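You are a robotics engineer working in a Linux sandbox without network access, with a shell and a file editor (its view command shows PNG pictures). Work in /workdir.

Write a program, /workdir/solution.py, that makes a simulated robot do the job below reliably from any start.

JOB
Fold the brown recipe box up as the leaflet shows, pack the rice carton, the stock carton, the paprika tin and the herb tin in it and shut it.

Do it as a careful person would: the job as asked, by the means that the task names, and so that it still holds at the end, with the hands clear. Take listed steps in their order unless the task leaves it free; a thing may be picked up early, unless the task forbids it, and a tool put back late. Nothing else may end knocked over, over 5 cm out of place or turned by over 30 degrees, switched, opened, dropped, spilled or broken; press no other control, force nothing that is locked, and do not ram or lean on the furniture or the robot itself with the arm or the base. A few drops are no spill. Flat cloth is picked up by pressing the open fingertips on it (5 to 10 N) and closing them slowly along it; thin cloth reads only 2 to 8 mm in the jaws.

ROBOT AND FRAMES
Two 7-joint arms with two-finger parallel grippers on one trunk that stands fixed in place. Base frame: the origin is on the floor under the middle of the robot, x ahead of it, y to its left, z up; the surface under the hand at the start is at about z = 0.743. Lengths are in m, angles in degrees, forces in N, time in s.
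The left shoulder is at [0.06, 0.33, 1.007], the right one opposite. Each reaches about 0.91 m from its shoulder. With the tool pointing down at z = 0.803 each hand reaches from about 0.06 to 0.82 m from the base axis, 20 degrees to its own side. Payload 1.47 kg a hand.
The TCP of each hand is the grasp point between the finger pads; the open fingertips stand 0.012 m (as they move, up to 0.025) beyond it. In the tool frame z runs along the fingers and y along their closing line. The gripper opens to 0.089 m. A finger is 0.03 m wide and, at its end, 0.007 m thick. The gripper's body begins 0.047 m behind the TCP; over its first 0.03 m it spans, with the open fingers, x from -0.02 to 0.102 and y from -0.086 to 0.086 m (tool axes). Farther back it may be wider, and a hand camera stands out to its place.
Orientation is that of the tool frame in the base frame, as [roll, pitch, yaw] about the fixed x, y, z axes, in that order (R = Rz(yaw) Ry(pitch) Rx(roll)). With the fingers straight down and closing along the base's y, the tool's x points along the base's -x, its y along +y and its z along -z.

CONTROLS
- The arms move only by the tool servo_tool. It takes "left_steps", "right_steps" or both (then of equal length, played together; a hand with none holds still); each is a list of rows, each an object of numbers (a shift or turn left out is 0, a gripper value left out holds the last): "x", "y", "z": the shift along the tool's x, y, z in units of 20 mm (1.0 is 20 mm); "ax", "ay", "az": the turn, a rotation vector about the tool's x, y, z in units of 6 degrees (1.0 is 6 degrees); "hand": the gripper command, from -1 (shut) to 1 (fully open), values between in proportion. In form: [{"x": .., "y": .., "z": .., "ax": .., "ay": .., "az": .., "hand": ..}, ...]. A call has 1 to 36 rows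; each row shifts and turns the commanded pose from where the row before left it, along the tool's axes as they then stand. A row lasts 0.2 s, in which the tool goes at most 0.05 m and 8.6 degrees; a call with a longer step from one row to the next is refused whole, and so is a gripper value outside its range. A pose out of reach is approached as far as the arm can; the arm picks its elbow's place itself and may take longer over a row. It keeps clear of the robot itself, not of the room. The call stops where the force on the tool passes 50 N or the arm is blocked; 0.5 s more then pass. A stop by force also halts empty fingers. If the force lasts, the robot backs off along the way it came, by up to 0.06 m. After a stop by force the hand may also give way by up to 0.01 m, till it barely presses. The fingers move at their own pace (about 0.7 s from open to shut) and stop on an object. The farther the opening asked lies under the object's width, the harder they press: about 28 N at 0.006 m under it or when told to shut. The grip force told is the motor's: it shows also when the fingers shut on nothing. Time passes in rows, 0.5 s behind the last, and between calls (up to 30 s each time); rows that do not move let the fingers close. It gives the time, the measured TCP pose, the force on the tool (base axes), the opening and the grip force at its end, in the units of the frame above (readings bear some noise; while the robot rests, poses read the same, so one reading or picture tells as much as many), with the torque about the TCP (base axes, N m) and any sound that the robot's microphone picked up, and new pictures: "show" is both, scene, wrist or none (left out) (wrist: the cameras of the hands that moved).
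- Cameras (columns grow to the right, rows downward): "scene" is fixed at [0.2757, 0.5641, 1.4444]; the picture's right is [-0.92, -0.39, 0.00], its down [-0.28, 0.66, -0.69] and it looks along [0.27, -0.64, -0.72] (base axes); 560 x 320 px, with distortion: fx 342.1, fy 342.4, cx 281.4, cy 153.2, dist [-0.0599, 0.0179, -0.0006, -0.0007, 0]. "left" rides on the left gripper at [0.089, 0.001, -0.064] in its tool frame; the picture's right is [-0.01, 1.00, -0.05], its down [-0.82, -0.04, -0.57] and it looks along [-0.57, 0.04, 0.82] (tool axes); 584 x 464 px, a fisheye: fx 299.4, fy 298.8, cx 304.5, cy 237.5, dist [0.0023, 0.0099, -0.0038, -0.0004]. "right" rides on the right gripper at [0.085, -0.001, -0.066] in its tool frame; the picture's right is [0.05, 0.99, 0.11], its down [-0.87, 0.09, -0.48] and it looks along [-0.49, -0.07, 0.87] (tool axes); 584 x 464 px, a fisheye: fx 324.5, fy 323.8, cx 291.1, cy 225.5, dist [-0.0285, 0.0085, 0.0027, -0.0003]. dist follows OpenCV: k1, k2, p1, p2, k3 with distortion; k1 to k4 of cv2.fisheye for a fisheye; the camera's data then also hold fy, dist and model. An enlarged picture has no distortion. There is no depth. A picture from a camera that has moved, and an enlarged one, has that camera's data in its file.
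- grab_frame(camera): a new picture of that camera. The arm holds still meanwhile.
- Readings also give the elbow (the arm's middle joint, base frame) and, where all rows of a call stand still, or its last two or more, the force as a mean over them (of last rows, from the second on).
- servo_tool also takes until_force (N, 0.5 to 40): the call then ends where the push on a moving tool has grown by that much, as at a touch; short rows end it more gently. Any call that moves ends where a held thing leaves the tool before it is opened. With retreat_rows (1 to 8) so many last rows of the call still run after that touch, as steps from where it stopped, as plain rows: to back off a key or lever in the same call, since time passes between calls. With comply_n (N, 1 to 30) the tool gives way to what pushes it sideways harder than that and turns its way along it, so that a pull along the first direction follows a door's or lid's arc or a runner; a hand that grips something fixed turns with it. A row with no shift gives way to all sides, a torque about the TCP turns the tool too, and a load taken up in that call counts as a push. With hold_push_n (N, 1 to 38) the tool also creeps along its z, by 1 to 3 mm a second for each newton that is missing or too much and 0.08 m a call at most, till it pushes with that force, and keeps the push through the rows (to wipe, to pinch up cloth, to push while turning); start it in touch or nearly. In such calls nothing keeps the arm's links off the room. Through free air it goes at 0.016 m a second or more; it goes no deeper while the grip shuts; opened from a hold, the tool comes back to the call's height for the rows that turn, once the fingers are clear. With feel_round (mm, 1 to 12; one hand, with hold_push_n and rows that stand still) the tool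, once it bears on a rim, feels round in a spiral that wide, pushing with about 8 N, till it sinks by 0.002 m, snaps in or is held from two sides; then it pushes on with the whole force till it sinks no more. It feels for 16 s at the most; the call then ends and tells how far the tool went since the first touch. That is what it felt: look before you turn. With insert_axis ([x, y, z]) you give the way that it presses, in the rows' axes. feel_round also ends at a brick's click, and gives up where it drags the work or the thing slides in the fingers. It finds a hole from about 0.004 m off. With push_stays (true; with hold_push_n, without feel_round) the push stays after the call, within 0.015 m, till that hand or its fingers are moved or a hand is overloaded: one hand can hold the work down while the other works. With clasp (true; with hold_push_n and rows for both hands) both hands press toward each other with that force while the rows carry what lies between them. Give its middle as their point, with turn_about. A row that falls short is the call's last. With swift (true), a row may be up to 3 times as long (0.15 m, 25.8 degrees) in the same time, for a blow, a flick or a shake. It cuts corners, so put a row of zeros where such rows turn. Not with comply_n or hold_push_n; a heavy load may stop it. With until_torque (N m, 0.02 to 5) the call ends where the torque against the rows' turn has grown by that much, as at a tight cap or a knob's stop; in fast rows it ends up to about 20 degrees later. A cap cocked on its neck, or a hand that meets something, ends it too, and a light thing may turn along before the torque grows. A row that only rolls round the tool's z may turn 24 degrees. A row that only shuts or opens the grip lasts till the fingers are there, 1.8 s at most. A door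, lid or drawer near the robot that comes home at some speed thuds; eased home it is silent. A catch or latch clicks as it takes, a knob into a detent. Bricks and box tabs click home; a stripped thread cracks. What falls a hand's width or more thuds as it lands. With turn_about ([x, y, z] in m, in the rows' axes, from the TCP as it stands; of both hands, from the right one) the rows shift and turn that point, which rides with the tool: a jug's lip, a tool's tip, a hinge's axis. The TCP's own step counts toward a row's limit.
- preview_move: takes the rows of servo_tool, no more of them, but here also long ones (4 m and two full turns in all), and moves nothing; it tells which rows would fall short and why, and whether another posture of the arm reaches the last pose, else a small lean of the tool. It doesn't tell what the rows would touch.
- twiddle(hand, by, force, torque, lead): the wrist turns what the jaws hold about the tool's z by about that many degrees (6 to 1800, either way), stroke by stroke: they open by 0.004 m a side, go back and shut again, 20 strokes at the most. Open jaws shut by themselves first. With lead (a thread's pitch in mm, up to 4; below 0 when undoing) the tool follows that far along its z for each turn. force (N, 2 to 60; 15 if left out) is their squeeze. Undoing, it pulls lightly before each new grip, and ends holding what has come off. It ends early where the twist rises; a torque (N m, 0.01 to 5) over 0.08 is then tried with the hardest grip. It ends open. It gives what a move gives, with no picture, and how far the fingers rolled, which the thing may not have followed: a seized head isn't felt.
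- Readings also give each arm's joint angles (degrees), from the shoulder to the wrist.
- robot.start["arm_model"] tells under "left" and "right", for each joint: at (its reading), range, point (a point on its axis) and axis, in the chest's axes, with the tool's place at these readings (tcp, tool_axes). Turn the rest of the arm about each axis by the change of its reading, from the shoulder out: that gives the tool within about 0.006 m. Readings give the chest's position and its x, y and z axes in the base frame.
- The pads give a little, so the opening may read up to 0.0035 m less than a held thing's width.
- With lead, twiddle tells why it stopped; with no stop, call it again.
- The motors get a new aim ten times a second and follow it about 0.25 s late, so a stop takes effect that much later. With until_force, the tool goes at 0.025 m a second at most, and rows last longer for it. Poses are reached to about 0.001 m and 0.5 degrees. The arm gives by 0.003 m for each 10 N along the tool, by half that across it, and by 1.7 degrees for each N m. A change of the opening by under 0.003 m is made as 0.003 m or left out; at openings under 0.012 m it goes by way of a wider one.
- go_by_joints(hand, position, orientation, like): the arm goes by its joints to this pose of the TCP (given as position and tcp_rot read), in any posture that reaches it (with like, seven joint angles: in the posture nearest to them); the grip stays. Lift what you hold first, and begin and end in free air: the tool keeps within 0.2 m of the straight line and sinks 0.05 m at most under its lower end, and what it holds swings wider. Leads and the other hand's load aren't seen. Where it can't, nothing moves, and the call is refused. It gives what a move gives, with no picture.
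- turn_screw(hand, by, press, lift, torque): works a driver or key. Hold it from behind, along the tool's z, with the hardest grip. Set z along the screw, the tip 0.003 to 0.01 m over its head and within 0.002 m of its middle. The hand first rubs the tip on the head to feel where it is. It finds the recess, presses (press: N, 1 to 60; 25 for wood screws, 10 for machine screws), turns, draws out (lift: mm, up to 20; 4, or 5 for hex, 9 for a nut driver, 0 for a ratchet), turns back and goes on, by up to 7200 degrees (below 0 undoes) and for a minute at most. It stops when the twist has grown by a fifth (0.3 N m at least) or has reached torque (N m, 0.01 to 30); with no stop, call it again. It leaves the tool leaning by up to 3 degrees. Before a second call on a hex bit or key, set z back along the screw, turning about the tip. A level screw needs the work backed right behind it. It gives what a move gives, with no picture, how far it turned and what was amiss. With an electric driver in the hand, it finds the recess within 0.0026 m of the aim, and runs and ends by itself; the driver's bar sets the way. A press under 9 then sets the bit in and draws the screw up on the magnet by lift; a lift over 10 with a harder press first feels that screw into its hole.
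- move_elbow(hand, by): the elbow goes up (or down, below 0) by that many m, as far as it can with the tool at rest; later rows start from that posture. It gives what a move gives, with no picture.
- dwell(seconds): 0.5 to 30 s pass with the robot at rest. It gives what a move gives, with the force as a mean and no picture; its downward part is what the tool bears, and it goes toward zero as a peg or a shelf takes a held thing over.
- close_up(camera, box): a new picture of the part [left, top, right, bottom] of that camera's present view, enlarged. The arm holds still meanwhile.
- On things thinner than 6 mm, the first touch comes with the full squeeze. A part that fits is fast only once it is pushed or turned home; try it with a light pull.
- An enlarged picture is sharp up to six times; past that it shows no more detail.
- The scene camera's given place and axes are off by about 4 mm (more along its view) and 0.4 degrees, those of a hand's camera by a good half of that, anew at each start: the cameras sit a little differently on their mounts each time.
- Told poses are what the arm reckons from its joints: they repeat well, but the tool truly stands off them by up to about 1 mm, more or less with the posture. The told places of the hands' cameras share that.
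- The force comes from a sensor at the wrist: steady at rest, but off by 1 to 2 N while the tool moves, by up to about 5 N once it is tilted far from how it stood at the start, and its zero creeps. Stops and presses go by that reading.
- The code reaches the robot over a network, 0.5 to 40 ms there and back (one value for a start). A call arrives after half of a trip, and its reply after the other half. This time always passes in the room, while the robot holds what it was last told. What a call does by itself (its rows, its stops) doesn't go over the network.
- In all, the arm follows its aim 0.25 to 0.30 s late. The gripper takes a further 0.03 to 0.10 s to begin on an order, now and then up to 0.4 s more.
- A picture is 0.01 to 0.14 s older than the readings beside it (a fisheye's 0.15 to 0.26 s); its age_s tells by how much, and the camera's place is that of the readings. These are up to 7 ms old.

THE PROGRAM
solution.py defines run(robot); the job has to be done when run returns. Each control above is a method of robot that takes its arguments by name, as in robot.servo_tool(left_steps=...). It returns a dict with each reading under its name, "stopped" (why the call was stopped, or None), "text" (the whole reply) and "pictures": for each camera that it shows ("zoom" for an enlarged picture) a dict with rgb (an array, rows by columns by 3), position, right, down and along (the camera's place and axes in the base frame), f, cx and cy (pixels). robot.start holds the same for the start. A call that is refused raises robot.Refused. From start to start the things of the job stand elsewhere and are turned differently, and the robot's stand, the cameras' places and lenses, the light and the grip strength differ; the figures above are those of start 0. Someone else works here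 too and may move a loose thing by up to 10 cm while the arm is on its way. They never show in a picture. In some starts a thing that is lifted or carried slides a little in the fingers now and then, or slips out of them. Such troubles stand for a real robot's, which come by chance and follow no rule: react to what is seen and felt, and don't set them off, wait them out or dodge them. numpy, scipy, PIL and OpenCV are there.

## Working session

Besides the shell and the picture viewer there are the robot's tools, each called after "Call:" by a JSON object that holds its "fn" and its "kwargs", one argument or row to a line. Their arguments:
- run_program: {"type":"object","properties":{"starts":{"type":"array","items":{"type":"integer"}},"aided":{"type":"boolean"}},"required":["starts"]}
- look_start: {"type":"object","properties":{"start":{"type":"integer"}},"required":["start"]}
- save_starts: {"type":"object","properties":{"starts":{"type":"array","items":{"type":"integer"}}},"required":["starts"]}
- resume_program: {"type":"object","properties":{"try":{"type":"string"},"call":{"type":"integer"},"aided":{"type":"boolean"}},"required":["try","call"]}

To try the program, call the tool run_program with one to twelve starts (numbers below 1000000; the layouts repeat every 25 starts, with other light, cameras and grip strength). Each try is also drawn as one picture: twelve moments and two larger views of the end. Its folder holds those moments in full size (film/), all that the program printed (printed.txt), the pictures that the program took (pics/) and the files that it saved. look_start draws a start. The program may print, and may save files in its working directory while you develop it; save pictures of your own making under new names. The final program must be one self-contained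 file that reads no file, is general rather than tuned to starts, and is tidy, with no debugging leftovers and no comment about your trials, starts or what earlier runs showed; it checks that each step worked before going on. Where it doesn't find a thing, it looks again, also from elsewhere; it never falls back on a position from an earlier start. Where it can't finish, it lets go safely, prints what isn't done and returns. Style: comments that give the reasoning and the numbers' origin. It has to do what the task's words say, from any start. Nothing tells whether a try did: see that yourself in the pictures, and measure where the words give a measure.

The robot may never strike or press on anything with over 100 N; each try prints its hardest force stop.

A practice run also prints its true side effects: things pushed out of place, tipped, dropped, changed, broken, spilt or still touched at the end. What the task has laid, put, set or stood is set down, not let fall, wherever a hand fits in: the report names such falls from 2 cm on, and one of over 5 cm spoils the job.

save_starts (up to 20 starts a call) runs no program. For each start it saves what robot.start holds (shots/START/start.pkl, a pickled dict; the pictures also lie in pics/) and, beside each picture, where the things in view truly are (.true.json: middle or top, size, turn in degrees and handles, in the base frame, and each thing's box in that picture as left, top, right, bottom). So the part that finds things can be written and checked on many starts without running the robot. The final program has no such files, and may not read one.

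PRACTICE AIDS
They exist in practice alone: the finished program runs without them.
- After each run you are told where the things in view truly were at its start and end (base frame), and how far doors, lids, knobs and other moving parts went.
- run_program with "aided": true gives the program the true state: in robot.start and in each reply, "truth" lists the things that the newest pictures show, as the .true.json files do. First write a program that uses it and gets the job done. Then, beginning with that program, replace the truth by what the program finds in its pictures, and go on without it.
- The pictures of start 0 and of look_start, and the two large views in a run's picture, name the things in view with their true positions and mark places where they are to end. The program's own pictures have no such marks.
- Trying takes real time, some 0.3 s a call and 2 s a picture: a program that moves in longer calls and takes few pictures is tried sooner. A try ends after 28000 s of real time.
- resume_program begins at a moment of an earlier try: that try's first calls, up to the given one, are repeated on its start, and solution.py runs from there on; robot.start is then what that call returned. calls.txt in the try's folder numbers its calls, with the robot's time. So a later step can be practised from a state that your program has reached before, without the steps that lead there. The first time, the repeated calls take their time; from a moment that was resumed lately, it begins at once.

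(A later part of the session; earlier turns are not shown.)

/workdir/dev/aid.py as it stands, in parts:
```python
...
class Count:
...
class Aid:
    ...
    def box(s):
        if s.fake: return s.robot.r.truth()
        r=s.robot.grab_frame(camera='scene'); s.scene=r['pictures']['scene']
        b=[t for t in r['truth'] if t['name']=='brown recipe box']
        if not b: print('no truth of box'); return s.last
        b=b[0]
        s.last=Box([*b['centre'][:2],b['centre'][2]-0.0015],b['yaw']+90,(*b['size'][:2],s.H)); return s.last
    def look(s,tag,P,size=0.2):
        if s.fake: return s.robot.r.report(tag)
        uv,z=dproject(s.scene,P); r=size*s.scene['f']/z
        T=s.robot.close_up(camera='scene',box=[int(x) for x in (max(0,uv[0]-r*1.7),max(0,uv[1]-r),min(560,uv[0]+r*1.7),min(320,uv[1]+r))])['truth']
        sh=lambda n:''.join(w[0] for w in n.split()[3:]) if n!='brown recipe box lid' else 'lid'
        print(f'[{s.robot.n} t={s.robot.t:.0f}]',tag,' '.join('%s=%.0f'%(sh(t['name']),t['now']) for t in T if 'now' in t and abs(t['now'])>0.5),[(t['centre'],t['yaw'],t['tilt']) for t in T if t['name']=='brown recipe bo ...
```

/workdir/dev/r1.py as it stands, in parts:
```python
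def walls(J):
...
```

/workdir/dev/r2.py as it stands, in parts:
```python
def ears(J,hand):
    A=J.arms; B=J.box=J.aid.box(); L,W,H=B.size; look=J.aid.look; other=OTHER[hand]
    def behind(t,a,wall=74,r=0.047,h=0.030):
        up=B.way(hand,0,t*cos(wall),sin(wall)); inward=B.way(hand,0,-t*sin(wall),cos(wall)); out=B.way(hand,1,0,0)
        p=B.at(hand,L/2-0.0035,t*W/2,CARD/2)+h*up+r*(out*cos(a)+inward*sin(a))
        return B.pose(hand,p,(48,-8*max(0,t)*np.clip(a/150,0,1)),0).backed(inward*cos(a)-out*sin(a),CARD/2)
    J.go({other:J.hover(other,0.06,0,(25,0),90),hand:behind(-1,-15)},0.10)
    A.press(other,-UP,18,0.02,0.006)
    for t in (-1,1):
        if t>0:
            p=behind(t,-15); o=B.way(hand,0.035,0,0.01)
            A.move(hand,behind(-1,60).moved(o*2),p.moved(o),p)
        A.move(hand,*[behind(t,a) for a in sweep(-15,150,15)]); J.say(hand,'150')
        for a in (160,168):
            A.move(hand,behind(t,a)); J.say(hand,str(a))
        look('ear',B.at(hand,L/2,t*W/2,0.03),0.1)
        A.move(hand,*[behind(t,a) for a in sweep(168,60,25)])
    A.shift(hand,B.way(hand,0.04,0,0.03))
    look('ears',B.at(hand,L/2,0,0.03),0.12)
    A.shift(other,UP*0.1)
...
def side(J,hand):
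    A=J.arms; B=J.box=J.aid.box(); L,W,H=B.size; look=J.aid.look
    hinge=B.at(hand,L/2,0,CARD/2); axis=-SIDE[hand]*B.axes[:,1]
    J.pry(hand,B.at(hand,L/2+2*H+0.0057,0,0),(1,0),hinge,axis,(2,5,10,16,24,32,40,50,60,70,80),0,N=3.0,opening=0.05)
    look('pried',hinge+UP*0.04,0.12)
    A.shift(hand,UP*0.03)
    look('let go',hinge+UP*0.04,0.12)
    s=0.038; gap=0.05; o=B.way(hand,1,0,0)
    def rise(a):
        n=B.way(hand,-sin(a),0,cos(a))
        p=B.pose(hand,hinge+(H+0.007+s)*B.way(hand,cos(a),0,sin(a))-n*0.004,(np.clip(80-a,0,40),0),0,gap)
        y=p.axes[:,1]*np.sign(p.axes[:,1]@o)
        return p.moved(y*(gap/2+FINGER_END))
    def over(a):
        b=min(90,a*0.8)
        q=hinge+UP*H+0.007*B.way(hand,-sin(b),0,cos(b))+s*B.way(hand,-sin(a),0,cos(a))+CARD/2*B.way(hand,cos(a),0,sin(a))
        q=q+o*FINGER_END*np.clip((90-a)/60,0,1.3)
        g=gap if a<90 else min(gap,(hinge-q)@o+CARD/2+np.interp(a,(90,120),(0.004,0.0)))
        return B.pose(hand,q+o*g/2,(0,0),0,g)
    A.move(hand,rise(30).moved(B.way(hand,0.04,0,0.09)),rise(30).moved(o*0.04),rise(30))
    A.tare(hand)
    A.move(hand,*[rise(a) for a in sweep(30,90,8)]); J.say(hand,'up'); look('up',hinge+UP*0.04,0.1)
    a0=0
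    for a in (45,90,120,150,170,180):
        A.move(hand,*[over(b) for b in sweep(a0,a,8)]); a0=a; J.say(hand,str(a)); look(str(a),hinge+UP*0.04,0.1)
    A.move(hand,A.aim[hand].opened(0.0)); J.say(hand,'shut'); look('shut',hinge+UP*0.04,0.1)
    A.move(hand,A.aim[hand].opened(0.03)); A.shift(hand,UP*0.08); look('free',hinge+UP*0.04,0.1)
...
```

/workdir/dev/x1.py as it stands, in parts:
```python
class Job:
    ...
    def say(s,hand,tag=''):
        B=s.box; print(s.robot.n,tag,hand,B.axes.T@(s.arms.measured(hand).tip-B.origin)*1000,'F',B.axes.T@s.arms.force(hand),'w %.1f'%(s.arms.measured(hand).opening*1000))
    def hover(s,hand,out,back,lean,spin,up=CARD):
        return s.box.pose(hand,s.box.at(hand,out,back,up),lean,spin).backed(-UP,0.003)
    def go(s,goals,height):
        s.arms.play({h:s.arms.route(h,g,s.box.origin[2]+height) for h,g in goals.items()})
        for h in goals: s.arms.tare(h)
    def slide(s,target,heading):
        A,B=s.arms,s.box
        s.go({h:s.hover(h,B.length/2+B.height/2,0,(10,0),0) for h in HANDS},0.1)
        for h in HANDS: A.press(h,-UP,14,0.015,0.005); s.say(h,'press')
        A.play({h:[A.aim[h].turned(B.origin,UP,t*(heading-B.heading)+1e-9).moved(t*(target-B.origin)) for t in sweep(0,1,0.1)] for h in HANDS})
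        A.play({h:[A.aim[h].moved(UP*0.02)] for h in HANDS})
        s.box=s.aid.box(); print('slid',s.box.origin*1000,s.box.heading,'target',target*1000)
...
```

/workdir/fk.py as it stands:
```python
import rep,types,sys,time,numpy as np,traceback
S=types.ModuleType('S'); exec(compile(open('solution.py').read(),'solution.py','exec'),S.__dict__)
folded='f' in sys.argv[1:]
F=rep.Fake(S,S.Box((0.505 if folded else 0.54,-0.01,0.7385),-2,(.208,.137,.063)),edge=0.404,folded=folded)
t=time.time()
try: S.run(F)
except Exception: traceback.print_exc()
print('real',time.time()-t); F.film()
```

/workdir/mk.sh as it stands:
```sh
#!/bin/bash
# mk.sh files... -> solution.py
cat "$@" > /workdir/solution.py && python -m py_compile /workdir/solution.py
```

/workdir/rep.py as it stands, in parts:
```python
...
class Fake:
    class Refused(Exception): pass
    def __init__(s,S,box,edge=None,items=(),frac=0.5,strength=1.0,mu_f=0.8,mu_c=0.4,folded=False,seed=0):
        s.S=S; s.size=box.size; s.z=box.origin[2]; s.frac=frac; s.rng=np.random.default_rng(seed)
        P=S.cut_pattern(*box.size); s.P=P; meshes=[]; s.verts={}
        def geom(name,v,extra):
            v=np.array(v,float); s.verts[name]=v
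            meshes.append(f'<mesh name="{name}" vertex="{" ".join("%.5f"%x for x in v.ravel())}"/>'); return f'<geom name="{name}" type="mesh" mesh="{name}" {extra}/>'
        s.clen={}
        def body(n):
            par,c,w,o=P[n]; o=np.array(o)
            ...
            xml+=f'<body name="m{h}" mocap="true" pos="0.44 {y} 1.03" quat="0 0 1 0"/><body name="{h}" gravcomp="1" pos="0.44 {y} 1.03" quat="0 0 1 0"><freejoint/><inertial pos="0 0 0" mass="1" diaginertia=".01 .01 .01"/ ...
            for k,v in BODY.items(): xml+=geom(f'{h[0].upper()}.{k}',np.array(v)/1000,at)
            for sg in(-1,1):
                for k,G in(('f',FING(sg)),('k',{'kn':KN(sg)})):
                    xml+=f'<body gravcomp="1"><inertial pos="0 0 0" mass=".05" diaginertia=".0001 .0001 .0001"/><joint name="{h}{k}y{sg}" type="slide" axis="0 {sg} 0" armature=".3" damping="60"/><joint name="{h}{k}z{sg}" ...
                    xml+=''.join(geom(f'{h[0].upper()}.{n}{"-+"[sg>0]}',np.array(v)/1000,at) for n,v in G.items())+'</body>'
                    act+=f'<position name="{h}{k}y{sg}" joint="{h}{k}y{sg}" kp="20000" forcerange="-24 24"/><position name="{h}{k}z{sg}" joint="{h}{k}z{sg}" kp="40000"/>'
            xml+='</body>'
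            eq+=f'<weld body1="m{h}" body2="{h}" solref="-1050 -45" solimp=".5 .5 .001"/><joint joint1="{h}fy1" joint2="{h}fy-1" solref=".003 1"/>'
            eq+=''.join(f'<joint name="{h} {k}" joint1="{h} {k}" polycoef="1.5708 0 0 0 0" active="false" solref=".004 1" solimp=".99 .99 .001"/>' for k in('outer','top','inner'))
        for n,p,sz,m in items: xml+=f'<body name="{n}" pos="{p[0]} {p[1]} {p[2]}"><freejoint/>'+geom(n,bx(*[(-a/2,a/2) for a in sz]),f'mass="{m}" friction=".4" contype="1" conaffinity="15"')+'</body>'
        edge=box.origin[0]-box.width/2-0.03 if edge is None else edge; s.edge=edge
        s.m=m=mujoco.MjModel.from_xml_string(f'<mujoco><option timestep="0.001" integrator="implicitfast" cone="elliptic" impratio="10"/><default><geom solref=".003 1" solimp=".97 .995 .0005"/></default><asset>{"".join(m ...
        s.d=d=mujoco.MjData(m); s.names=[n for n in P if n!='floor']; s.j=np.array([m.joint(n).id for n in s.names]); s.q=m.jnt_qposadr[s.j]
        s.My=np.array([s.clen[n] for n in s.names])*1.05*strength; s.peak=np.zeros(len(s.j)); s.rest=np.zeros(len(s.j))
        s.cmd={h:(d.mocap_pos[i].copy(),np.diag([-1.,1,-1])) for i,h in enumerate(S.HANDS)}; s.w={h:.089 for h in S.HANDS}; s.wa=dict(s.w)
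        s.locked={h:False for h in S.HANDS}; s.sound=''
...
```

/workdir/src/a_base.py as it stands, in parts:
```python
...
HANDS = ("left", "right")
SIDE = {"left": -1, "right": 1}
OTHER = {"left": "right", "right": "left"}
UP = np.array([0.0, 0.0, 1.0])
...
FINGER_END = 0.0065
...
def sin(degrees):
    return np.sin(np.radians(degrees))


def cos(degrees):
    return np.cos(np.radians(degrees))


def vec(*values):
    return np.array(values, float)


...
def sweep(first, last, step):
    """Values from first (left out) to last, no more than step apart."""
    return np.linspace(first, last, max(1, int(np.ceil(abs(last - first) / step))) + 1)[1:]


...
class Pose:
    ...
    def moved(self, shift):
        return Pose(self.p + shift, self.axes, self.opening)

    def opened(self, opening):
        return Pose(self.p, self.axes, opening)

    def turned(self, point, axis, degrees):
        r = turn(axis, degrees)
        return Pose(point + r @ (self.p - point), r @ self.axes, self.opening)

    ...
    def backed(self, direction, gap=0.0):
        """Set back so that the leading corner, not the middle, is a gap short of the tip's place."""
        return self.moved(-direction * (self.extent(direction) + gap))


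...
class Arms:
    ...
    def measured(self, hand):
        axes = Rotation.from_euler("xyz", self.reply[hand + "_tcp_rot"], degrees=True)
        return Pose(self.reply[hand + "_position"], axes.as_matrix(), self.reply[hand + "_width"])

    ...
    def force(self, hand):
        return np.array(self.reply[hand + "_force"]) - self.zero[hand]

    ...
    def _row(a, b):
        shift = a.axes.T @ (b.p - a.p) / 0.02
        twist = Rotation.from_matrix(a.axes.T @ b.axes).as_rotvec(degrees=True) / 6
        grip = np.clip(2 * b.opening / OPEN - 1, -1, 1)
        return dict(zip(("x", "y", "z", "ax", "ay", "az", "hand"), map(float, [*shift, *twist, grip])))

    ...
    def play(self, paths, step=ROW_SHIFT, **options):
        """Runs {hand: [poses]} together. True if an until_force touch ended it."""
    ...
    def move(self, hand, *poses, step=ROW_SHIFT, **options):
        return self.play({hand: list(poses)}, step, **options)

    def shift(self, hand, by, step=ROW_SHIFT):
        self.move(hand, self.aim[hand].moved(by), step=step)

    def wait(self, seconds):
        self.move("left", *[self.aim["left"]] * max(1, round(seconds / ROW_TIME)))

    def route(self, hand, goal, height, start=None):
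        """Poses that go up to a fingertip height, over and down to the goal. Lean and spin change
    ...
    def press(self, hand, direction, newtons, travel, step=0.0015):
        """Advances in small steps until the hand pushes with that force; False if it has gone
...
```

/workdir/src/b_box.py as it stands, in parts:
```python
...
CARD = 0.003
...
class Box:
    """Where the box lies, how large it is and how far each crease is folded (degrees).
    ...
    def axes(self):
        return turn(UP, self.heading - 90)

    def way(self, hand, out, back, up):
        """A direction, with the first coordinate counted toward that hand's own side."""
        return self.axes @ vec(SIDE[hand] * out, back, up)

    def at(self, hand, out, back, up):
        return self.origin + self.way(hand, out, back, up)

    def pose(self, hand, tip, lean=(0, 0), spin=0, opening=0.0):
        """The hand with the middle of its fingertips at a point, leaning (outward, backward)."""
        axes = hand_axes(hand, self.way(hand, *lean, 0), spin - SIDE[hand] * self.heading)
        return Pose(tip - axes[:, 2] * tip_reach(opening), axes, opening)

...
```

```bash
cd /workdir && python - <<'E'
s=open('dev/r2.py').read()
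s=s.replace("np.clip(a/150,0,1)),0)","np.clip(a/150,0,1)),20)")
s=s.replace("hand:behind(-1,-15)},0.10)","hand:behind(-1,-25).moved(B.way(hand,0.05,0,0))},0.10)")
s=s.replace("""            p=behind(t,-15); o=B.way(hand,0.035,0,0.01)
            A.move(hand,behind(-1,60).moved(o*2),p.moved(o),p)
        A.move(hand,*[behind(t,a) for a in sweep(-15,150,15)])""","""            p=behind(t,-20); o=B.way(hand,0.05,0,0.0)
            A.move(hand,behind(-1,60).moved(o),p.moved(o))
        A.move(hand,*[behind(t,a) for a in sweep(-35,150,15)])""")
s=s.replace("(np.clip(80-a,0,40),0),0,gap)","(np.clip(80-a,0,40),0),np.clip(80-a,0,40)*0.4,gap)").replace("(2,5,10,16,24,32,40,50,60,70,80),0,N=3.0","(2,4,7,10,14,19,25,32,40,50,60,70,80),0,N=4.0")
open('dev/r2.py','w').write(s)
s=open('rep.py').read()
s=s.replace("frac=0.5,","frac=0.53,")
open('rep.py','w').write(s)
E
./mk.sh src/a_base.py src/b_box.py dev/aid.py dev/x1.py dev/r1.py dev/r2.py; python fk.py 2>&1 | cut -c1-200 | sed -n '/^\[done/,$p' | grep -A1 '^\[' | grep -v '^--'
```

```text
[done] t=81 [493.4  -0.8] -5.0 tilt0 front=70 back=73
    touch R.pad/floor:20.4 L.pad/front:4.5 | near R.cam/rfe:7
[ear] t=93 [493.5  -0.9] -5.1 tilt0 front=62 back=73 lfe=158
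    touch R.pad/floor:20.5 L.pad/lfe:2.0 | near left/J7:-3
[ear] t=99 [493.5  -1.1] -5.1 tilt0 front=69 back=65 lfe=78 lbe=160
    touch R.pad/floor:19.4 L.pad/lfe:2.0 L.pad/lbe:2.7 | near left/J7:2
[ears] t=101 [493.5  -1.1] -5.1 tilt0 front=69 back=73 lfe=78 lbe=81
    touch R.pad/floor:18.8 L.pad/lbe:1.4 | near left/J7:5
[ear] t=110 [493.6  -0.9] -5.1 tilt0 front=62 back=73 lfe=78 lbe=79 rfe=158
    touch R.pad/floor:18.8 L.pad/floor:19.4 R.pad/rfe:2.6 | near left/J7:5 right/J7:3 L.body/lfe:1 L.body/lbe:1
[ear] t=117 [493.6  -0.8] -5.1 tilt0 front=70 back=66 lfe=78 lbe=79 rfe=78 rbe=160
    touch L.pad/floor:20.0 R.pad/rfe:1.4 R.pad/rbe:4.0 | near right/J7:8 L.body/lfe:1 L.body/lbe:1
[ears] t=118 [493.7  -0.8] -5.0 tilt0 front=70 back=73 lfe=78 lbe=79 rfe=78 rbe=81
    touch L.pad/floor:19.1 R.pad/rbe:1.7 | near L.body/lbe:1 L.body/lfe:2
[pried] t=139 [493.9   0.6] -4.8 tilt0 front=90 back=74 lfe=78 lbe=79 rfe=78 rbe=79
    touch L.pad/floor:18.5 L.pad/front:53.3 R.pad/table:1.8 R.pad/ri:3.7 | near L.link/front:2
[let go] t=139 [494.    0.6] -4.8 tilt0 front=90 back=74 lfe=78 lbe=79 rfe=78 rbe=79
    touch L.pad/front:48.1 | near L.link/front:2
[up] t=143 [494.1   0.6] -4.8 tilt0 front=90 back=74 lfe=78 lbe=79 rfe=78 rbe=79
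    touch L.pad/front:52.7 | near right/J7:1 L.link/front:2
[45] t=144 [494.2   0.5] -4.9 tilt0 front=89 back=74 lfe=78 lbe=79 rfe=78 rbe=79
    touch L.pad/front:51.0 | near L.link/front:2
[90] t=146 [494.2   0.5] -4.9 tilt0 front=89 back=74 lfe=78 lbe=79 rfe=78 rbe=79
    touch L.pad/front:48.3 | near L.link/front:2
[120] t=147 [493.    0.7] -4.9 tilt0 front=91 back=74 lfe=78 lbe=79 rfe=78 rbe=79
    touch L.pad/front:49.5 R.pad/rfe:6.3 | near L.link/front:2
[150] t=148 [492.4   0.8] -4.8 tilt0 front=92 back=75 lfe=78 lbe=79 rfe=75 rbe=76
    touch L.pad/front:51.8 R.pad/rfe:27.5 R.pad/rbe:9.8 | near L.link/front:2
[170] t=149 [491.9   1. ] -4.8 tilt0 front=92 back=75 lfe=78 lbe=79 rfe=74 rbe=74
    touch L.pad/front:48.1 R.pad/rfe:37.0 R.pad/rbe:14.2 | near L.link/front:2
[180] t=149 [491.4   1.2] -4.9 tilt0 front=92 back=75 lfe=78 lbe=79 rfe=74 rbe=74
    touch L.pad/front:48.1 R.pad/rfe:41.3 R.pad/rbe:13.5 | near L.link/front:2
[shut] t=150 [491.    1.4] -4.9 tilt0 front=92 back=75 lfe=78 lbe=79 rfe=76 rbe=76
    touch L.pad/front:48.1 R.pad/rfe:41.1 | near L.link/front:2
[free] t=151 [494.2   0.4] -4.9 tilt0 front=89 back=74 lfe=78 lbe=79 rfe=74 rbe=75
    touch L.pad/front:53.1 R.pad/rfe:40.3 | near L.link/front:2
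```

```bash
cd /workdir && python - <<'E'
s=open('dev/r2.py').read()
s=s.replace("J.hover(other,0.06,0,(25,0),90)","J.hover(other,0.045,0,(22,0),30)")
s=s.replace("    A.shift(hand,UP*0.03)\n    look('let","    if np.linalg.norm(A.force(hand))<0.7: return\n    A.shift(hand,UP*0.03)\n    look('let")
open('dev/r2.py','w').write(s)
E
./mk.sh src/a_base.py src/b_box.py dev/aid.py dev/x1.py dev/r1.py dev/r2.py; python fk.py 2>&1 | cut -c1-200 | sed -n '/^\[done/,$p' | grep -E 'near|pry'
```

```text
    touch R.pad/floor:20.4 L.pad/front:4.5 | near R.cam/rfe:7
    touch R.pad/floor:19.1 L.pad/lfe:2.1 | near left/J7:-3
    touch R.pad/floor:18.5 L.pad/lfe:1.8 L.pad/lbe:2.7 | near left/J7:2
    touch R.pad/floor:18.0 L.pad/lbe:1.4 | near left/J7:5
    touch R.pad/floor:17.6 L.kn/lfe:0.3 L.pad/floor:18.4 L.body/lfe:0.2 R.pad/rfe:2.3 | near left/J7:5 right/J7:3 L.body/lfe:-0 L.kn/lfe:-0
    touch L.pad/floor:18.0 R.pad/rfe:1.3 L.body/lfe:0.2 R.pad/rbe:3.1 | near right/J7:8 L.kn/lfe:0 L.body/lfe:-0
    touch L.pad/floor:18.4 L.body/lfe:0.2 R.pad/rbe:1.3 | near L.body/lfe:-0 L.kn/lfe:1
90 pry 2 N=3.6 right [209.6   0.3   8.6] F [ 3.6  1.  -0.1] w 50.2
91 pry 4 N=3.6 right [209.3   0.3  13.2] F [3.6 0.4 0. ] w 50.2
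92 pry 7 N=3.2 right [208.4   0.3  20.1] F [ 3.2  0.7 -0.2] w 50.2
93 pry 10 N=3.6 right [207.1   0.3  26.9] F [3.6 0.4 0.3] w 50.2
94 pry 14 N=3.0 right [204.9   0.3  35.8] F [3.1 0.3 0.1] w 50.2
95 pry 19 N=-0.0 right [199.6  -0.   46.7] F [-0.1 -0.2  0.2] w 50.0
96 pry 25 N=-0.3 right [193.7   0.   59.1] F [-0.3 -0.1 -0.1] w 50.0
97 pry 32 N=0.0 right [185.4   0.   72.8] F [-0.1 -0.1  0.1] w 50.0
98 pry 40 N=-0.2 right [174.    0.   87.1] F [-0.2 -0.1 -0.1] w 50.0
99 pry 50 N=0.1 right [157.3   0.  102.8] F [ 0.  -0.2  0.1] w 50.0
100 pry 60 N=0.0 right [138.1   0.  115.3] F [-0.2  0.2  0.1] w 50.0
101 pry 70 N=0.0 right [117.1   0.  124.3] F [-0.2 -0.1  0.1] w 50.0
102 pry 80 N=-0.0 right [ 94.8   0.  129.5] F [ 0.1 -0.1 -0. ] w 50.0
    touch L.pad/floor:17.5 L.pad/front:56.1 R.pad/table:1.8 R.pad/ri:4.2 | near L.link/front:2 L.kn/lfe:6
```

Call:
{"fn": "resume_program", "kwargs": {
  "try": "018_start24",
  "call": 68,
  "aided": true
}}

```text
start 24: the program crashed; ended at 105 s after 5 calls; force stops 0; side effects: the hand isn't clear of gift box; picture: runs/019_start24/film.png
truly, at the start (base frame, m): brown recipe box middle [0.54, -0.01, 0.74], turned -92.0 degrees; rice carton middle [0.478, 0.331, 0.754], turned -102.0 degrees; brown recipe box inside top [0.544, -0.01, 0.742], turned -92.0 degrees; stock carton middle [0.523, -0.268, 0.751], turned -84.0 degrees; paprika tin middle [0.677, 0.293, 0.753], turned -62.0 degrees; herb tin middle [0.773, -0.233, 0.753], turned -84.0 degrees; brown recipe box right front ear middle [0.437, -0.138, 0.74], turned to -0.0 degrees (shut 90.0, open 0.0); brown recipe box right outer wall middle [0.536, -0.146, 0.74], turned to 0.0 degrees (shut 90.0, open 0.0); brown recipe box right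 wall top middle [0.534, -0.181, 0.74], turned to 0.0 degrees (shut 90.0, open 0.0); brown recipe box front wall middle [0.44, -0.006, 0.74], turned to 0.0 degrees (shut 90.0, open 0.0); brown recipe box right inner wall middle [0.533, -0.215, 0.74], turned to 0.0 degrees (shut 90.0, open 0.0); brown recipe box right back ear middle [0.634, -0.144, 0.74], turned to 0.0 degrees (shut 90.0, open 0.0); brown recipe box left front ear middle [0.445, 0.125, 0.74], turned to -0.0 degrees (shut 90.0, open 0.0); brown recipe box back wall middle [0.64, -0.013, 0.74], turned to -0.0 degrees (shut 90.0, open 0.0); brown recipe box left inner wall middle [0.546, 0.196, 0.74], turned to 0.0 degrees (shut 90.0, open 0.0); brown recipe box left wall top middle [0.545, 0.161, 0.74], turned to 0.0 degrees (shut 90.0, open 0.0)
truly, at the end (base frame, m): brown recipe box middle [0.496, -0.001, 0.74], turned -93.0 degrees; rice carton middle [0.478, 0.331, 0.754], turned -102.0 degrees; brown recipe box inside top [0.5, -0.001, 0.742], turned -93.0 degrees; stock carton middle [0.522, -0.269, 0.751], turned -83.0 degrees; paprika tin middle [0.677, 0.293, 0.753], turned -62.0 degrees; herb tin middle [0.773, -0.233, 0.753], turned -84.0 degrees; brown recipe box right outer wall middle [0.488, -0.137, 0.74], turned to 0.1 degrees (shut 90.0, open 0.0); brown recipe box back wall middle [0.573, -0.005, 0.771], turned to 73.8 degrees (shut 90.0, open 0.0); brown recipe box front wall middle [0.418, 0.004, 0.77], turned to 71.5 degrees (shut 90.0, open 0.0); brown recipe box left front ear middle [0.426, 0.135, 0.769], turned to 0.0 degrees (shut 90.0, open 0.0); brown recipe box right back ear middle [0.565, -0.137, 0.769], turned to -0.1 degrees (shut 90.0, open 0.0); brown recipe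 box right front ear middle [0.411, -0.127, 0.769], turned to 1.2 degrees (shut 90.0, open 0.0); brown recipe box right wall top middle [0.486, -0.172, 0.74], turned to 0.1 degrees (shut 90.0, open 0.0); brown recipe box lid middle [0.599, -0.007, 0.866], turned to 1.0 degrees (shut 90.0, open 0.0); brown recipe box right lid wing middle [0.593, -0.123, 0.867], turned to 0.0 degrees (shut 90.0, open 0.0); brown recipe box right inner wall middle [0.484, -0.206, 0.74], turned to 0.0 degrees (shut 90.0, open 0.0)
truly, parts that move: brown recipe box right front ear turns from 90 (shut) to 0 (open) degrees: -0 at the start, -0 to 2.3 on the way, 1.2 at the end; brown recipe box right outer wall turns from 90 (shut) to 0 (open) degrees: 0 at the start, 0 to 1.3 on the way, 0.1 at the end; brown recipe box right wall top turns from 90 (shut) to 0 (open) degrees: 0 at the start, 0 to 0.1 on the way, 0.1 at the end; brown recipe box front wall turns from 90 (shut) to 0 (open) degrees: 0 at the start, -5 to 121.3 on the way, 71.5 at the end; brown recipe box right inner wall turns from 90 (shut) to 0 (open) degrees: 0 at the start, 0 to 0 on the way, 0 at the end; brown recipe box right back ear turns from 90 (shut) to 0 (open) degrees: 0 at the start, -0.1 to 0 on the way, -0.1 at the end; brown recipe box left front ear turns from 90 (shut) to 0 (open) degrees: -0 at the start, -0 to -0 on the way, 0 at the end; brown recipe box back wall turns from 90 (shut) to 0 (open) degrees: -0 at the start, -1.4 to 132.7 on the way, 73.8 at the end
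   # 5 ['left hand out of reach, approached as far as the arm can: row 17 (row 17: joint 7 at its end (1 is at the shoulder); short by 0.004 m and 3.0 degrees)'] []
Traceback (most recent call last):
  File "solution.py", line 471, in run
    ears(J,'left'); ears(J,'right')
    ~~~~^^^^^^^^^^
  File "solution.py", line 417, in ears
    J.go({other:J.hover(other,0.045,0,(22,0),30),hand:behind(-1,-25).moved(B.way(hand,0.05,0,0))},0.10)
    ~~~~^^^^^^^^^^^^^^^^^^^^^^^^^^^^^^^^^^^^^^^^^^^^^^^^^^^^^^^^^^^^^^^^^^^^^^^^^^^^^^^^^^^^^^^^^^^^^^^
  File "solution.py", line 346, in go
    s.arms.play({h:s.arms.route(h,g,s.box.origin[2]+height) for h,g in goals.items()})
    ~~~~~~~~~~~^^^^^^^^^^^^^^^^^^^^^^^^^^^^^^^^^^^^^^^^^^^^^^^^^^^^^^^^^^^^^^^^^^^^^^^
  File "solution.py", line 175, in play
    raise Trouble(stopped or f"the {short[0]} hand fell short of its aim")
<run_path>.Trouble: the left hand fell short of its aim
```

```bash
cd /workdir && cat > dev/r2.py <<'E'
def ears(J,hand):
    A=J.arms; B=J.box=J.aid.box(); L,W,H=B.size; look=J.aid.look; other=OTHER[hand]
    def behind(t,a,r=0.047,h=0.032):
        wall=72 if t>0 else 85
        up=B.way(hand,0,t*cos(wall),sin(wall)); inward=B.way(hand,0,-t*sin(wall),cos(wall)); out=B.way(hand,1,0,0)
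        p=B.at(hand,L/2-0.0035,t*W/2,CARD/2)+h*up+r*(out*cos(a)+inward*sin(a))
        return B.pose(hand,p,(48,-15*max(0,t)*np.clip(a/150,0,1)),55).backed(inward*cos(a)-out*sin(a),CARD/2)
    o=B.way(hand,0.05,0,0)
    J.go({hand:behind(-1,-20).moved(o)},0.10)
    for t in (-1,1):
        A.move(hand,behind(t,-20).moved(o),*[behind(t,a) for a in sweep(-35,150,15)]); J.say(hand,'150')
        for a in (160,168):
            A.move(hand,behind(t,a)); J.say(hand,str(a))
        look('ear',B.at(hand,L/2,t*W/2,0.03),0.1)
        A.move(hand,*[behind(t,a) for a in sweep(168,60,25)],behind(t,60).moved(o))
    look('ears',B.at(hand,L/2,0,0.03),0.12)
def grip_front(J,hand,pull=0):
    A=J.arms; B=J.box=J.aid.box(); L,W,H=B.size
    p=B.pose(hand,B.at(hand,L/2-0.065,-W/2,H-0.03),(15,0),90,0.0)
    q=lambda a:p.turned(B.at(hand,0,-W/2,CARD/2),B.axes[:,0],90-a)
    J.go({hand:q(74).opened(0.04)},0.1)
    A.move(hand,q(74).opened(0.012),q(74)); A.wait(0.4); J.say(hand,'pinch')
    A.move(hand,q(85).moved(B.way(hand,0,-pull,0)),step=0.02)
    A.press(hand,-UP,12,0.008,0.004); J.say(hand,'down')
def side(J,hand):
    A=J.arms; B=J.box=J.aid.box(); L,W,H=B.size; look=J.aid.look
    hinge=B.at(hand,L/2,0,CARD/2); axis=-SIDE[hand]*B.axes[:,1]
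    s=0.038; gap=0.05; o=B.way(hand,1,0,0)
    def rise(a):
        n=B.way(hand,-sin(a),0,cos(a)); k=np.clip((85-a)/45,0,1)
        return B.pose(hand,hinge+(H+0.007+s)*B.way(hand,cos(a),0,sin(a))-n*0.004+B.way(hand,gap/2+FINGER_END,-k*(W/2+0.004),0),(0,-33*k),0,gap)
    def over(a):
        b=min(90,a*0.8)
        q=hinge+UP*H+0.007*B.way(hand,-sin(b),0,cos(b))+s*B.way(hand,-sin(a),0,cos(a))+CARD/2*B.way(hand,cos(a),0,sin(a))
        q=q+o*FINGER_END*np.clip((90-a)/60,0,1.3)
        g=gap if a<90 else min(gap,(hinge-q)@o+CARD/2+np.interp(a,(90,120),(0.004,0.0)))
        return B.pose(hand,q+o*g/2,(0,0),0,g)
    J.go({hand:rise(-12).moved(B.way(hand,0,-0.02,0))},0.1)
    A.move(hand,rise(-12)); J.say(hand,'under'); a0=-12
    for a in (15,40,65,90):
        A.move(hand,*[rise(b) for b in sweep(a0,a,8)]); a0=a; J.say(hand,'up%d'%a); look('up',hinge+UP*0.04,0.1)
    a0=0
    for a in (45,90,120,150,170,180):
        A.move(hand,*[over(b) for b in sweep(a0,a,8)]); a0=a; J.say(hand,str(a)); look(str(a),hinge+UP*0.04,0.1)
    A.move(hand,A.aim[hand].opened(0.0)); J.say(hand,'shut'); look('shut',hinge+UP*0.04,0.1)
    A.move(hand,A.aim[hand].opened(0.03)); A.shift(hand,UP*0.08); look('free',hinge+UP*0.04,0.1)
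def unload(J):
    A=J.arms; A.play({h:[A.aim[h].moved(UP*0.02)] for h in HANDS}); A.aim={h:A.measured(h) for h in HANDS}
def let_go(J,hand):
    A=J.arms; A.press(hand,-UP,0,0.01,0.006); A.move(hand,A.aim[hand].opened(0.04)); A.shift(hand,UP*0.06)
def run(robot):
    robot=Count(robot); J=Job(robot); A=J.arms
    if J.aid.fake: walls(J)
    A.shift('left',vec(-0.03,0,0)); unload(J)
    A.shift('left',vec(0,0.15,0.05))
    if not J.aid.fake:
      for x,y,w,lean,spin in ((.25,.1,-.035,(0,-33),0),(.25,.25,-.035,(0,-33),0),(.25,.33,-.035,(0,-33),0),(.31,.15,-.035,(0,-33),0),(.37,.33,-.035,(0,-33),0),(.25,.25,-.035,(0,-33),45)):
        b=Box((x,0,.7385),0,J.box.size); P=[A.aim['left']]+A.route('left',b.pose('left',b.at('left',y,0,w),lean,spin),.8)
        print(x,y,w,lean,spin,robot.preview_move(left_steps=[A._row(a,b) for a,b in zip(P,P[1:])])['text'][:170].replace('\n',' '))
    grip_front(J,'right',0.045); ears(J,'left'); let_go(J,'right'); A.shift('right',vec(0,-0.15,0))
    grip_front(J,'left'); ears(J,'right'); side(J,'right')
E
./mk.sh src/a_base.py src/b_box.py dev/aid.py dev/x1.py dev/r1.py dev/r2.py; python fk.py 2>&1 | cut -c1-200 | sed -n '/^\[done/,$p' | grep -A1 -E '^\[|Error' | grep -v '^--'
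```

```text
[done] t=81 [493.4  -0.8] -5.0 tilt0 front=70 back=73
    touch R.pad/floor:20.4 L.pad/front:4.5 | near R.cam/rfe:7
[ear] t=99 [445.3   1.6] -4.9 tilt11 front=95 back=75 lfe=165
    touch R.pad/floor:19.1 R.pad/front:56.9 L.pad/lfe:7.2 | near L.link/front:6 R.link/front:3 L.link/lfe:7 L.cam/R.cam:19
[ear] t=105 [449.5  -0.1] -6.8 tilt7 front=91 back=63 lfe=85 lbe=161
    touch R.pad/front:57.1 L.pad/lfe:2.4 L.pad/li:3.6 L.pad/lbe:2.9 | near L.body/lw:2 L.kn/lw:2 R.link/front:2
[ears] t=107 [447.2   1.9] -5.3 tilt7 front=91 back=75 lfe=84 lbe=82
    touch R.pad/front:57.0 L.pad/lbe:1.2 | near R.link/front:2
[ear] t=122 [449.7   3.5] -4.3 tilt7 front=91 back=75 lfe=83 lbe=79 rfe=166
    touch R.pad/front:51.1 L.pad/front:53.0 R.pad/rfe:2.4 | near R.link/front:2 R.link/rfe:6 L.link/front:3 L.cam/R.cam:17
[ear] t=129 [455.    6.5] -1.5 tilt1 front=84 back=67 lfe=83 lbe=79 rfe=83 rbe=146
    touch L.pad/front:52.5 R.pad/rfe:1.7 R.pad/rbe:2.4 | near L.link/front:2 R.body/rw:0 R.kn/rw:0
[ears] t=130 [450.7   3.8] -3.9 tilt4 front=89 back=74 lfe=83 lbe=79 rfe=82 rbe=75
    touch L.pad/front:49.3 R.pad/rbe:2.1 | near L.link/front:2
[up] t=135 [451.3   3.7] -3.6 tilt2 front=87 back=74 lfe=83 lbe=79 rfe=82 rbe=73
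    touch L.pad/front:49.2 R.pad/ri:0.8 | near L.link/front:2
[up] t=136 [450.8   3.5] -3.9 tilt2 front=86 back=74 lfe=83 lbe=79 rfe=82 rbe=73
    touch L.pad/front:48.2 | near L.link/front:2
[up] t=137 [450.6   3.4] -4.0 tilt1 front=86 back=74 lfe=83 lbe=79 rfe=82 rbe=73
    touch L.pad/front:48.0 | near L.link/front:2
[up] t=138 [450.6   3.3] -4.0 tilt1 front=86 back=73 lfe=83 lbe=79 rfe=82 rbe=73
    touch L.pad/front:52.6 | near L.link/front:2
[45] t=140 [450.7   3.3] -4.0 tilt0 front=85 back=73 lfe=83 lbe=79 rfe=82 rbe=73
    touch L.pad/front:48.1 | near L.link/front:2
[90] t=141 [450.6   3.2] -4.1 tilt0 front=85 back=73 lfe=83 lbe=79 rfe=82 rbe=73
    touch L.pad/front:49.6 | near L.link/front:2
[120] t=142 [449.7   3.1] -4.4 tilt5 front=91 back=73 lfe=83 lbe=79 rfe=83 rbe=73
    touch L.pad/front:49.6 R.pad/rfe:7.4 | near L.link/front:2
[150] t=143 [447.3   2.9] -4.4 tilt2 front=92 back=74 lfe=83 lbe=79 rfe=83 rbe=73
    touch L.pad/front:50.7 R.pad/rfe:30.1 | near L.link/front:2
[170] t=144 [446.2   2.9] -4.3 tilt1 front=92 back=74 lfe=83 lbe=79 rfe=83 rbe=73
    touch L.pad/front:51.9 R.pad/rfe:41.2 | near L.link/front:2
[180] t=145 [445.7   2.8] -4.4 tilt1 front=92 back=74 lfe=83 lbe=79 rfe=83 rbe=73
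    touch L.pad/front:50.4 R.pad/rfe:42.1 | near L.link/front:2
[shut] t=145 [444.9   3.2] -4.3 tilt0 front=92 back=74 lfe=83 lbe=79 rfe=85 rbe=73
    touch L.pad/front:51.7 R.pad/rfe:41.7 | near L.link/front:2
[free] t=146 [450.7   2.6] -4.3 tilt0 front=85 back=73 lfe=83 lbe=79 rfe=77 rbe=69
    touch L.pad/front:50.2 R.pad/rfe:39.4 R.pad/rbe:0.1 | near L.link/front:2
```

```bash
cd /workdir && python - <<'E'
s=open('dev/r2.py').read()
i=s.index("    grip_front(J,'right',0.045)")
s=s[:i]+'''    B=J.box=J.aid.box(); J.slide(vec(0.404+B.width/2-0.025-0.008,0,B.origin[2]),0.0)
    hold(J,'right'); ears(J,'left'); A.shift('right',UP*0.1);  A.shift('right',vec(0,-0.15,0))
    hold(J,'left'); ears(J,'right'); side(J,'right')
def hold(J,hand):
    J.box=J.aid.box(); J.go({hand:J.hover(hand,J.box.length/2-0.052,0.005,(5,0),270)},0.1); J.arms.press(hand,-UP,25,0.02,0.008); J.say(hand,'hold')
'''
open('dev/r2.py','w').write(s)
E
./mk.sh src/a_base.py src/b_box.py dev/aid.py dev/x1.py dev/r1.py dev/r2.py; python fk.py 2>&1 | cut -c1-200 | sed -n '/^\[done/,$p' | grep -A1 -E '^\[|Error' | grep -v '^--'
```

```text
[done] t=81 [493.4  -0.8] -5.0 tilt0 front=70 back=73
    touch R.pad/floor:20.4 L.pad/front:4.5 | near R.cam/rfe:7
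[ear] t=111 [442.9  -0.5] -0.2 tilt0 front=62 back=74 lfe=152
    touch R.pad/floor:25.0 L.pad/lo:21.7 R.pad/ro:16.4 L.pad/lfe:2.4 | near 
[ear] t=117 [442.9  -0.8] -0.3 tilt0 front=69 back=65 lfe=75 lbe=159
    touch R.pad/floor:32.1 L.pad/lfe:1.9 L.pad/lbe:2.8 | near L.body/lw:3 L.kn/lw:2
[ears] t=119 [443.   -0.9] -0.3 tilt0 front=69 back=73 lfe=75 lbe=81
    touch R.pad/floor:24.2 L.pad/lbe:1.7 | near 
[ear] t=140 [442.8   0.1] -0.3 tilt0 front=61 back=74 lfe=75 lbe=79 rfe=151
    touch R.pad/floor:24.2 L.pad/floor:52.8 R.pad/rfe:3.1 | near 
[ear] t=147 [442.9   0.3] -0.3 tilt0 front=70 back=63 lfe=75 lbe=79 rfe=74 rbe=158
    touch L.pad/floor:51.2 R.pad/rfe:1.2 R.pad/rbe:2.8 | near R.body/rw:1 R.kn/rw:0
[ears] t=148 [443.    0.3] -0.2 tilt0 front=70 back=74 lfe=75 lbe=79 rfe=74 rbe=81
    touch L.pad/floor:42.3 R.pad/rbe:1.8 | near 
[up] t=153 [443.3   0.2] -0.1 tilt0 front=70 back=74 lfe=75 lbe=79 ro=15 rt=5 ri=4 rfe=74 rbe=78
    touch L.pad/floor:46.7 R.pad/ri:2.8 | near 
[up] t=154 [443.9   0.2] 0.2 tilt0 front=70 back=74 lfe=75 lbe=79 ro=14 rfe=74 rbe=78
    touch L.pad/floor:43.2 R.pad/ri:4.0 | near 
[up] t=155 [443.8   0.1] 0.2 tilt0 front=70 back=74 lfe=75 lbe=79 ro=14 rfe=74 rbe=78
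    touch L.pad/floor:43.9 | near 
[up] t=156 [443.7   0.1] 0.1 tilt0 front=70 back=74 lfe=75 lbe=79 ro=14 rfe=74 rbe=78
    touch L.pad/floor:42.1 | near 
[45] t=158 [443.6   0. ] 0.1 tilt0 front=70 back=74 lfe=75 lbe=79 ro=14 rfe=74 rbe=78
    touch L.pad/floor:44.7 | near 
[90] t=159 [443.5  -0. ] 0.0 tilt0 front=70 back=74 lfe=75 lbe=79 ro=14 rfe=74 rbe=78
    touch L.pad/floor:45.7 | near L.mic/R.kn:7
[120] t=160 [443.4  -0. ] -0.0 tilt0 front=70 back=74 lfe=75 lbe=79 ro=15 rfe=74 rbe=78
    touch L.pad/floor:45.7 | near L.mic/R.kn:6
[150] t=161 [443.3  -0.1] -0.1 tilt0 front=70 back=74 lfe=75 lbe=79 ro=14 rfe=74 rbe=77
    touch L.pad/floor:46.6 | near L.mic/R.kn:11
[170] t=162 [443.3  -0.1] -0.1 tilt0 front=70 back=74 lfe=75 lbe=79 ro=14 rfe=74 rbe=76
    touch L.pad/floor:50.3 R.pad/rbe:0.4 | near 
[180] t=163 [443.2  -0.1] -0.1 tilt0 front=70 back=74 lfe=75 lbe=79 ro=15 rfe=74 rbe=76
    touch L.pad/floor:44.6 | near 
[shut] t=163 [443.2  -0.1] -0.1 tilt0 front=70 back=74 lfe=75 lbe=79 ro=14 rfe=74 rbe=77
    touch L.pad/floor:41.5 | near 
[free] t=164 [443.2  -0.2] -0.2 tilt0 front=70 back=74 lfe=75 lbe=79 ro=14 rfe=71 rbe=74
    touch L.pad/floor:46.3 | near 
```

```bash
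cd /workdir && python - <<'E'
s=open('dev/r2.py').read()
i=s.index("    def rise(a):"); j=s.index("    def over(a):")
s=s[:i]+'''    def rise(a):
        n=B.way(hand,-sin(a),0,cos(a))
        return B.pose(hand,hinge+0.08*B.way(hand,cos(a),0,sin(a))-n*0.004+B.way(hand,gap/2+FINGER_END+0.004*sin(a),-W/2-0.001,-0.027),(0,-33),0,gap)
'''+s[j:]
s=s.replace("rise(-12)","rise(-2)").replace("a0=-12","a0=-2").replace("(15,40,65,90)","(40,90)")
s=s.replace("    a0=0\n","    A.move(hand,rise(90).moved(B.way(hand,0,0.01,0.05)),over(0),step=0.02); J.say(hand,'mid'); a0=0\n")
s=s.replace("(48,-15*max(0,t)*np.clip(a/150,0,1)),55)","(48,-20*max(0,t)*np.clip(a/150,0,1)),55)").replace("wall=72 if t>0 else 85","wall=70")
open('dev/r2.py','w').write(s)
E
sed -i 's/solref="-1050 -45"/solref="-1050 -70"/' rep.py
./mk.sh src/a_base.py src/b_box.py dev/aid.py dev/x1.py dev/r1.py dev/r2.py; python fk.py 2>&1 | cut -c1-200 | sed -n '/^\[done/,$p' | grep -A1 -E '^\[|Error' | grep -v '^--' | tail -24
```

```text
[ear] t=147 [442.9   0.3] -0.2 tilt0 front=70 back=62 lfe=78 lbe=79 rfe=78 rbe=159
    touch L.pad/floor:51.8 R.pad/rfe:1.1 R.pad/rbe:3.6 | near R.body/rfe:8 R.body/rw:4 R.kn/rw:2
[ears] t=148 [443.    0.3] -0.2 tilt0 front=70 back=73 lfe=78 lbe=79 rfe=78 rbe=81
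    touch L.pad/floor:41.6 R.pad/rbe:2.1 | near R.body/rfe:7
[up] t=154 [443.5   0.1] 0.1 tilt0 front=70 back=73 lfe=78 lbe=79 ro=31 rt=2 rfe=78 rbe=78
    touch L.pad/floor:43.0 R.pad/ri:3.3 | near 
[up] t=155 [444.4   0.1] 0.6 tilt0 front=69 back=73 lfe=78 lbe=79 ro=87 rfe=88 rbe=88
    touch L.pad/floor:43.1 R.pad/ri:4.8 R.pad/rt:4.6 R.pad/ro:3.9 | near 
[45] t=158 [443.8   0.1] 0.2 tilt0 front=70 back=71 lfe=78 lbe=79 ro=95 rt=23 ri=10 rfe=104 rbe=104
    touch L.pad/floor:47.8 R.pad/ro:3.6 R.pad/rt:2.4 R.pad/ri:4.6 | near R.link/ri:7
[90] t=160 [443.6   0.2] 0.2 tilt0 front=73 back=74 lfe=78 lbe=79 ro=95 rt=43 ri=40 rfe=112 rbe=110
    touch L.pad/floor:42.3 R.pad/ri:7.3 | near L.mic/R.kn:9
[120] t=161 [443.3   0.1] -0.0 tilt0 front=75 back=75 lfe=78 lbe=79 ro=96 rt=26 ri=70 rfe=111 rbe=111
    touch L.pad/floor:40.6 R.pad/ri:31.8 | near L.mic/R.kn:8
[150] t=162 [442.3  -0.5] -0.6 tilt0 front=75 back=75 lfe=78 lbe=79 ro=93 rt=9 ri=99 rfe=100 rbe=100
    touch L.pad/floor:41.9 R.pad/ri:50.0 R.pad/ro:21.0 | near L.mic/R.kn:16
[170] t=163 [441.8  -0.7] -1.0 tilt0 front=78 back=77 lfe=78 lbe=79 ro=89 rt=32 ri=113 rfe=89 rbe=89
    touch L.pad/floor:41.9 R.pad/ro:25.8 R.pad/ri:48.7 | near 
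[180] t=163 [441.6  -1.2] -1.1 tilt0 front=79 back=79 lfe=78 lbe=79 ro=89 rt=38 ri=116 rfe=89 rbe=89
    touch L.pad/floor:49.7 R.pad/ro:22.8 R.pad/ri:35.9 | near 
[shut] t=164 [441.5  -1.3] -1.2 tilt0 front=79 back=79 lfe=78 lbe=79 ro=89 rt=42 ri=117 rfe=89 rbe=89
    touch L.pad/floor:49.7 R.pad/ro:21.8 R.pad/ri:33.3 | near 
[free] t=165 [441.3  -1.4] -1.3 tilt0 front=71 back=75 lfe=78 lbe=79 ro=51 rt=25 ri=60 rfe=83 rbe=84
    touch L.pad/floor:42.3 R.pad/ro:21.8 R.pad/ri:30.5 | near 
```

```bash
cd /workdir && python fk.py 2>&1 | grep -E '^[0-9]+ hold'
```

```text
18 hold right [ 30.4 -36.8  11.3] F [ 2.8  1.5 23.8] w 0.0
32 hold right [55.  20.   5.2] F [ 1.2  0.3 18.8] w 0.0
55 hold right [52.  5.  3.] F [-3.3  0.  24.7] w 0.0
70 hold left [-52.2   5.    2.3] F [ 5.3 -1.  45.1] w 0.0
```

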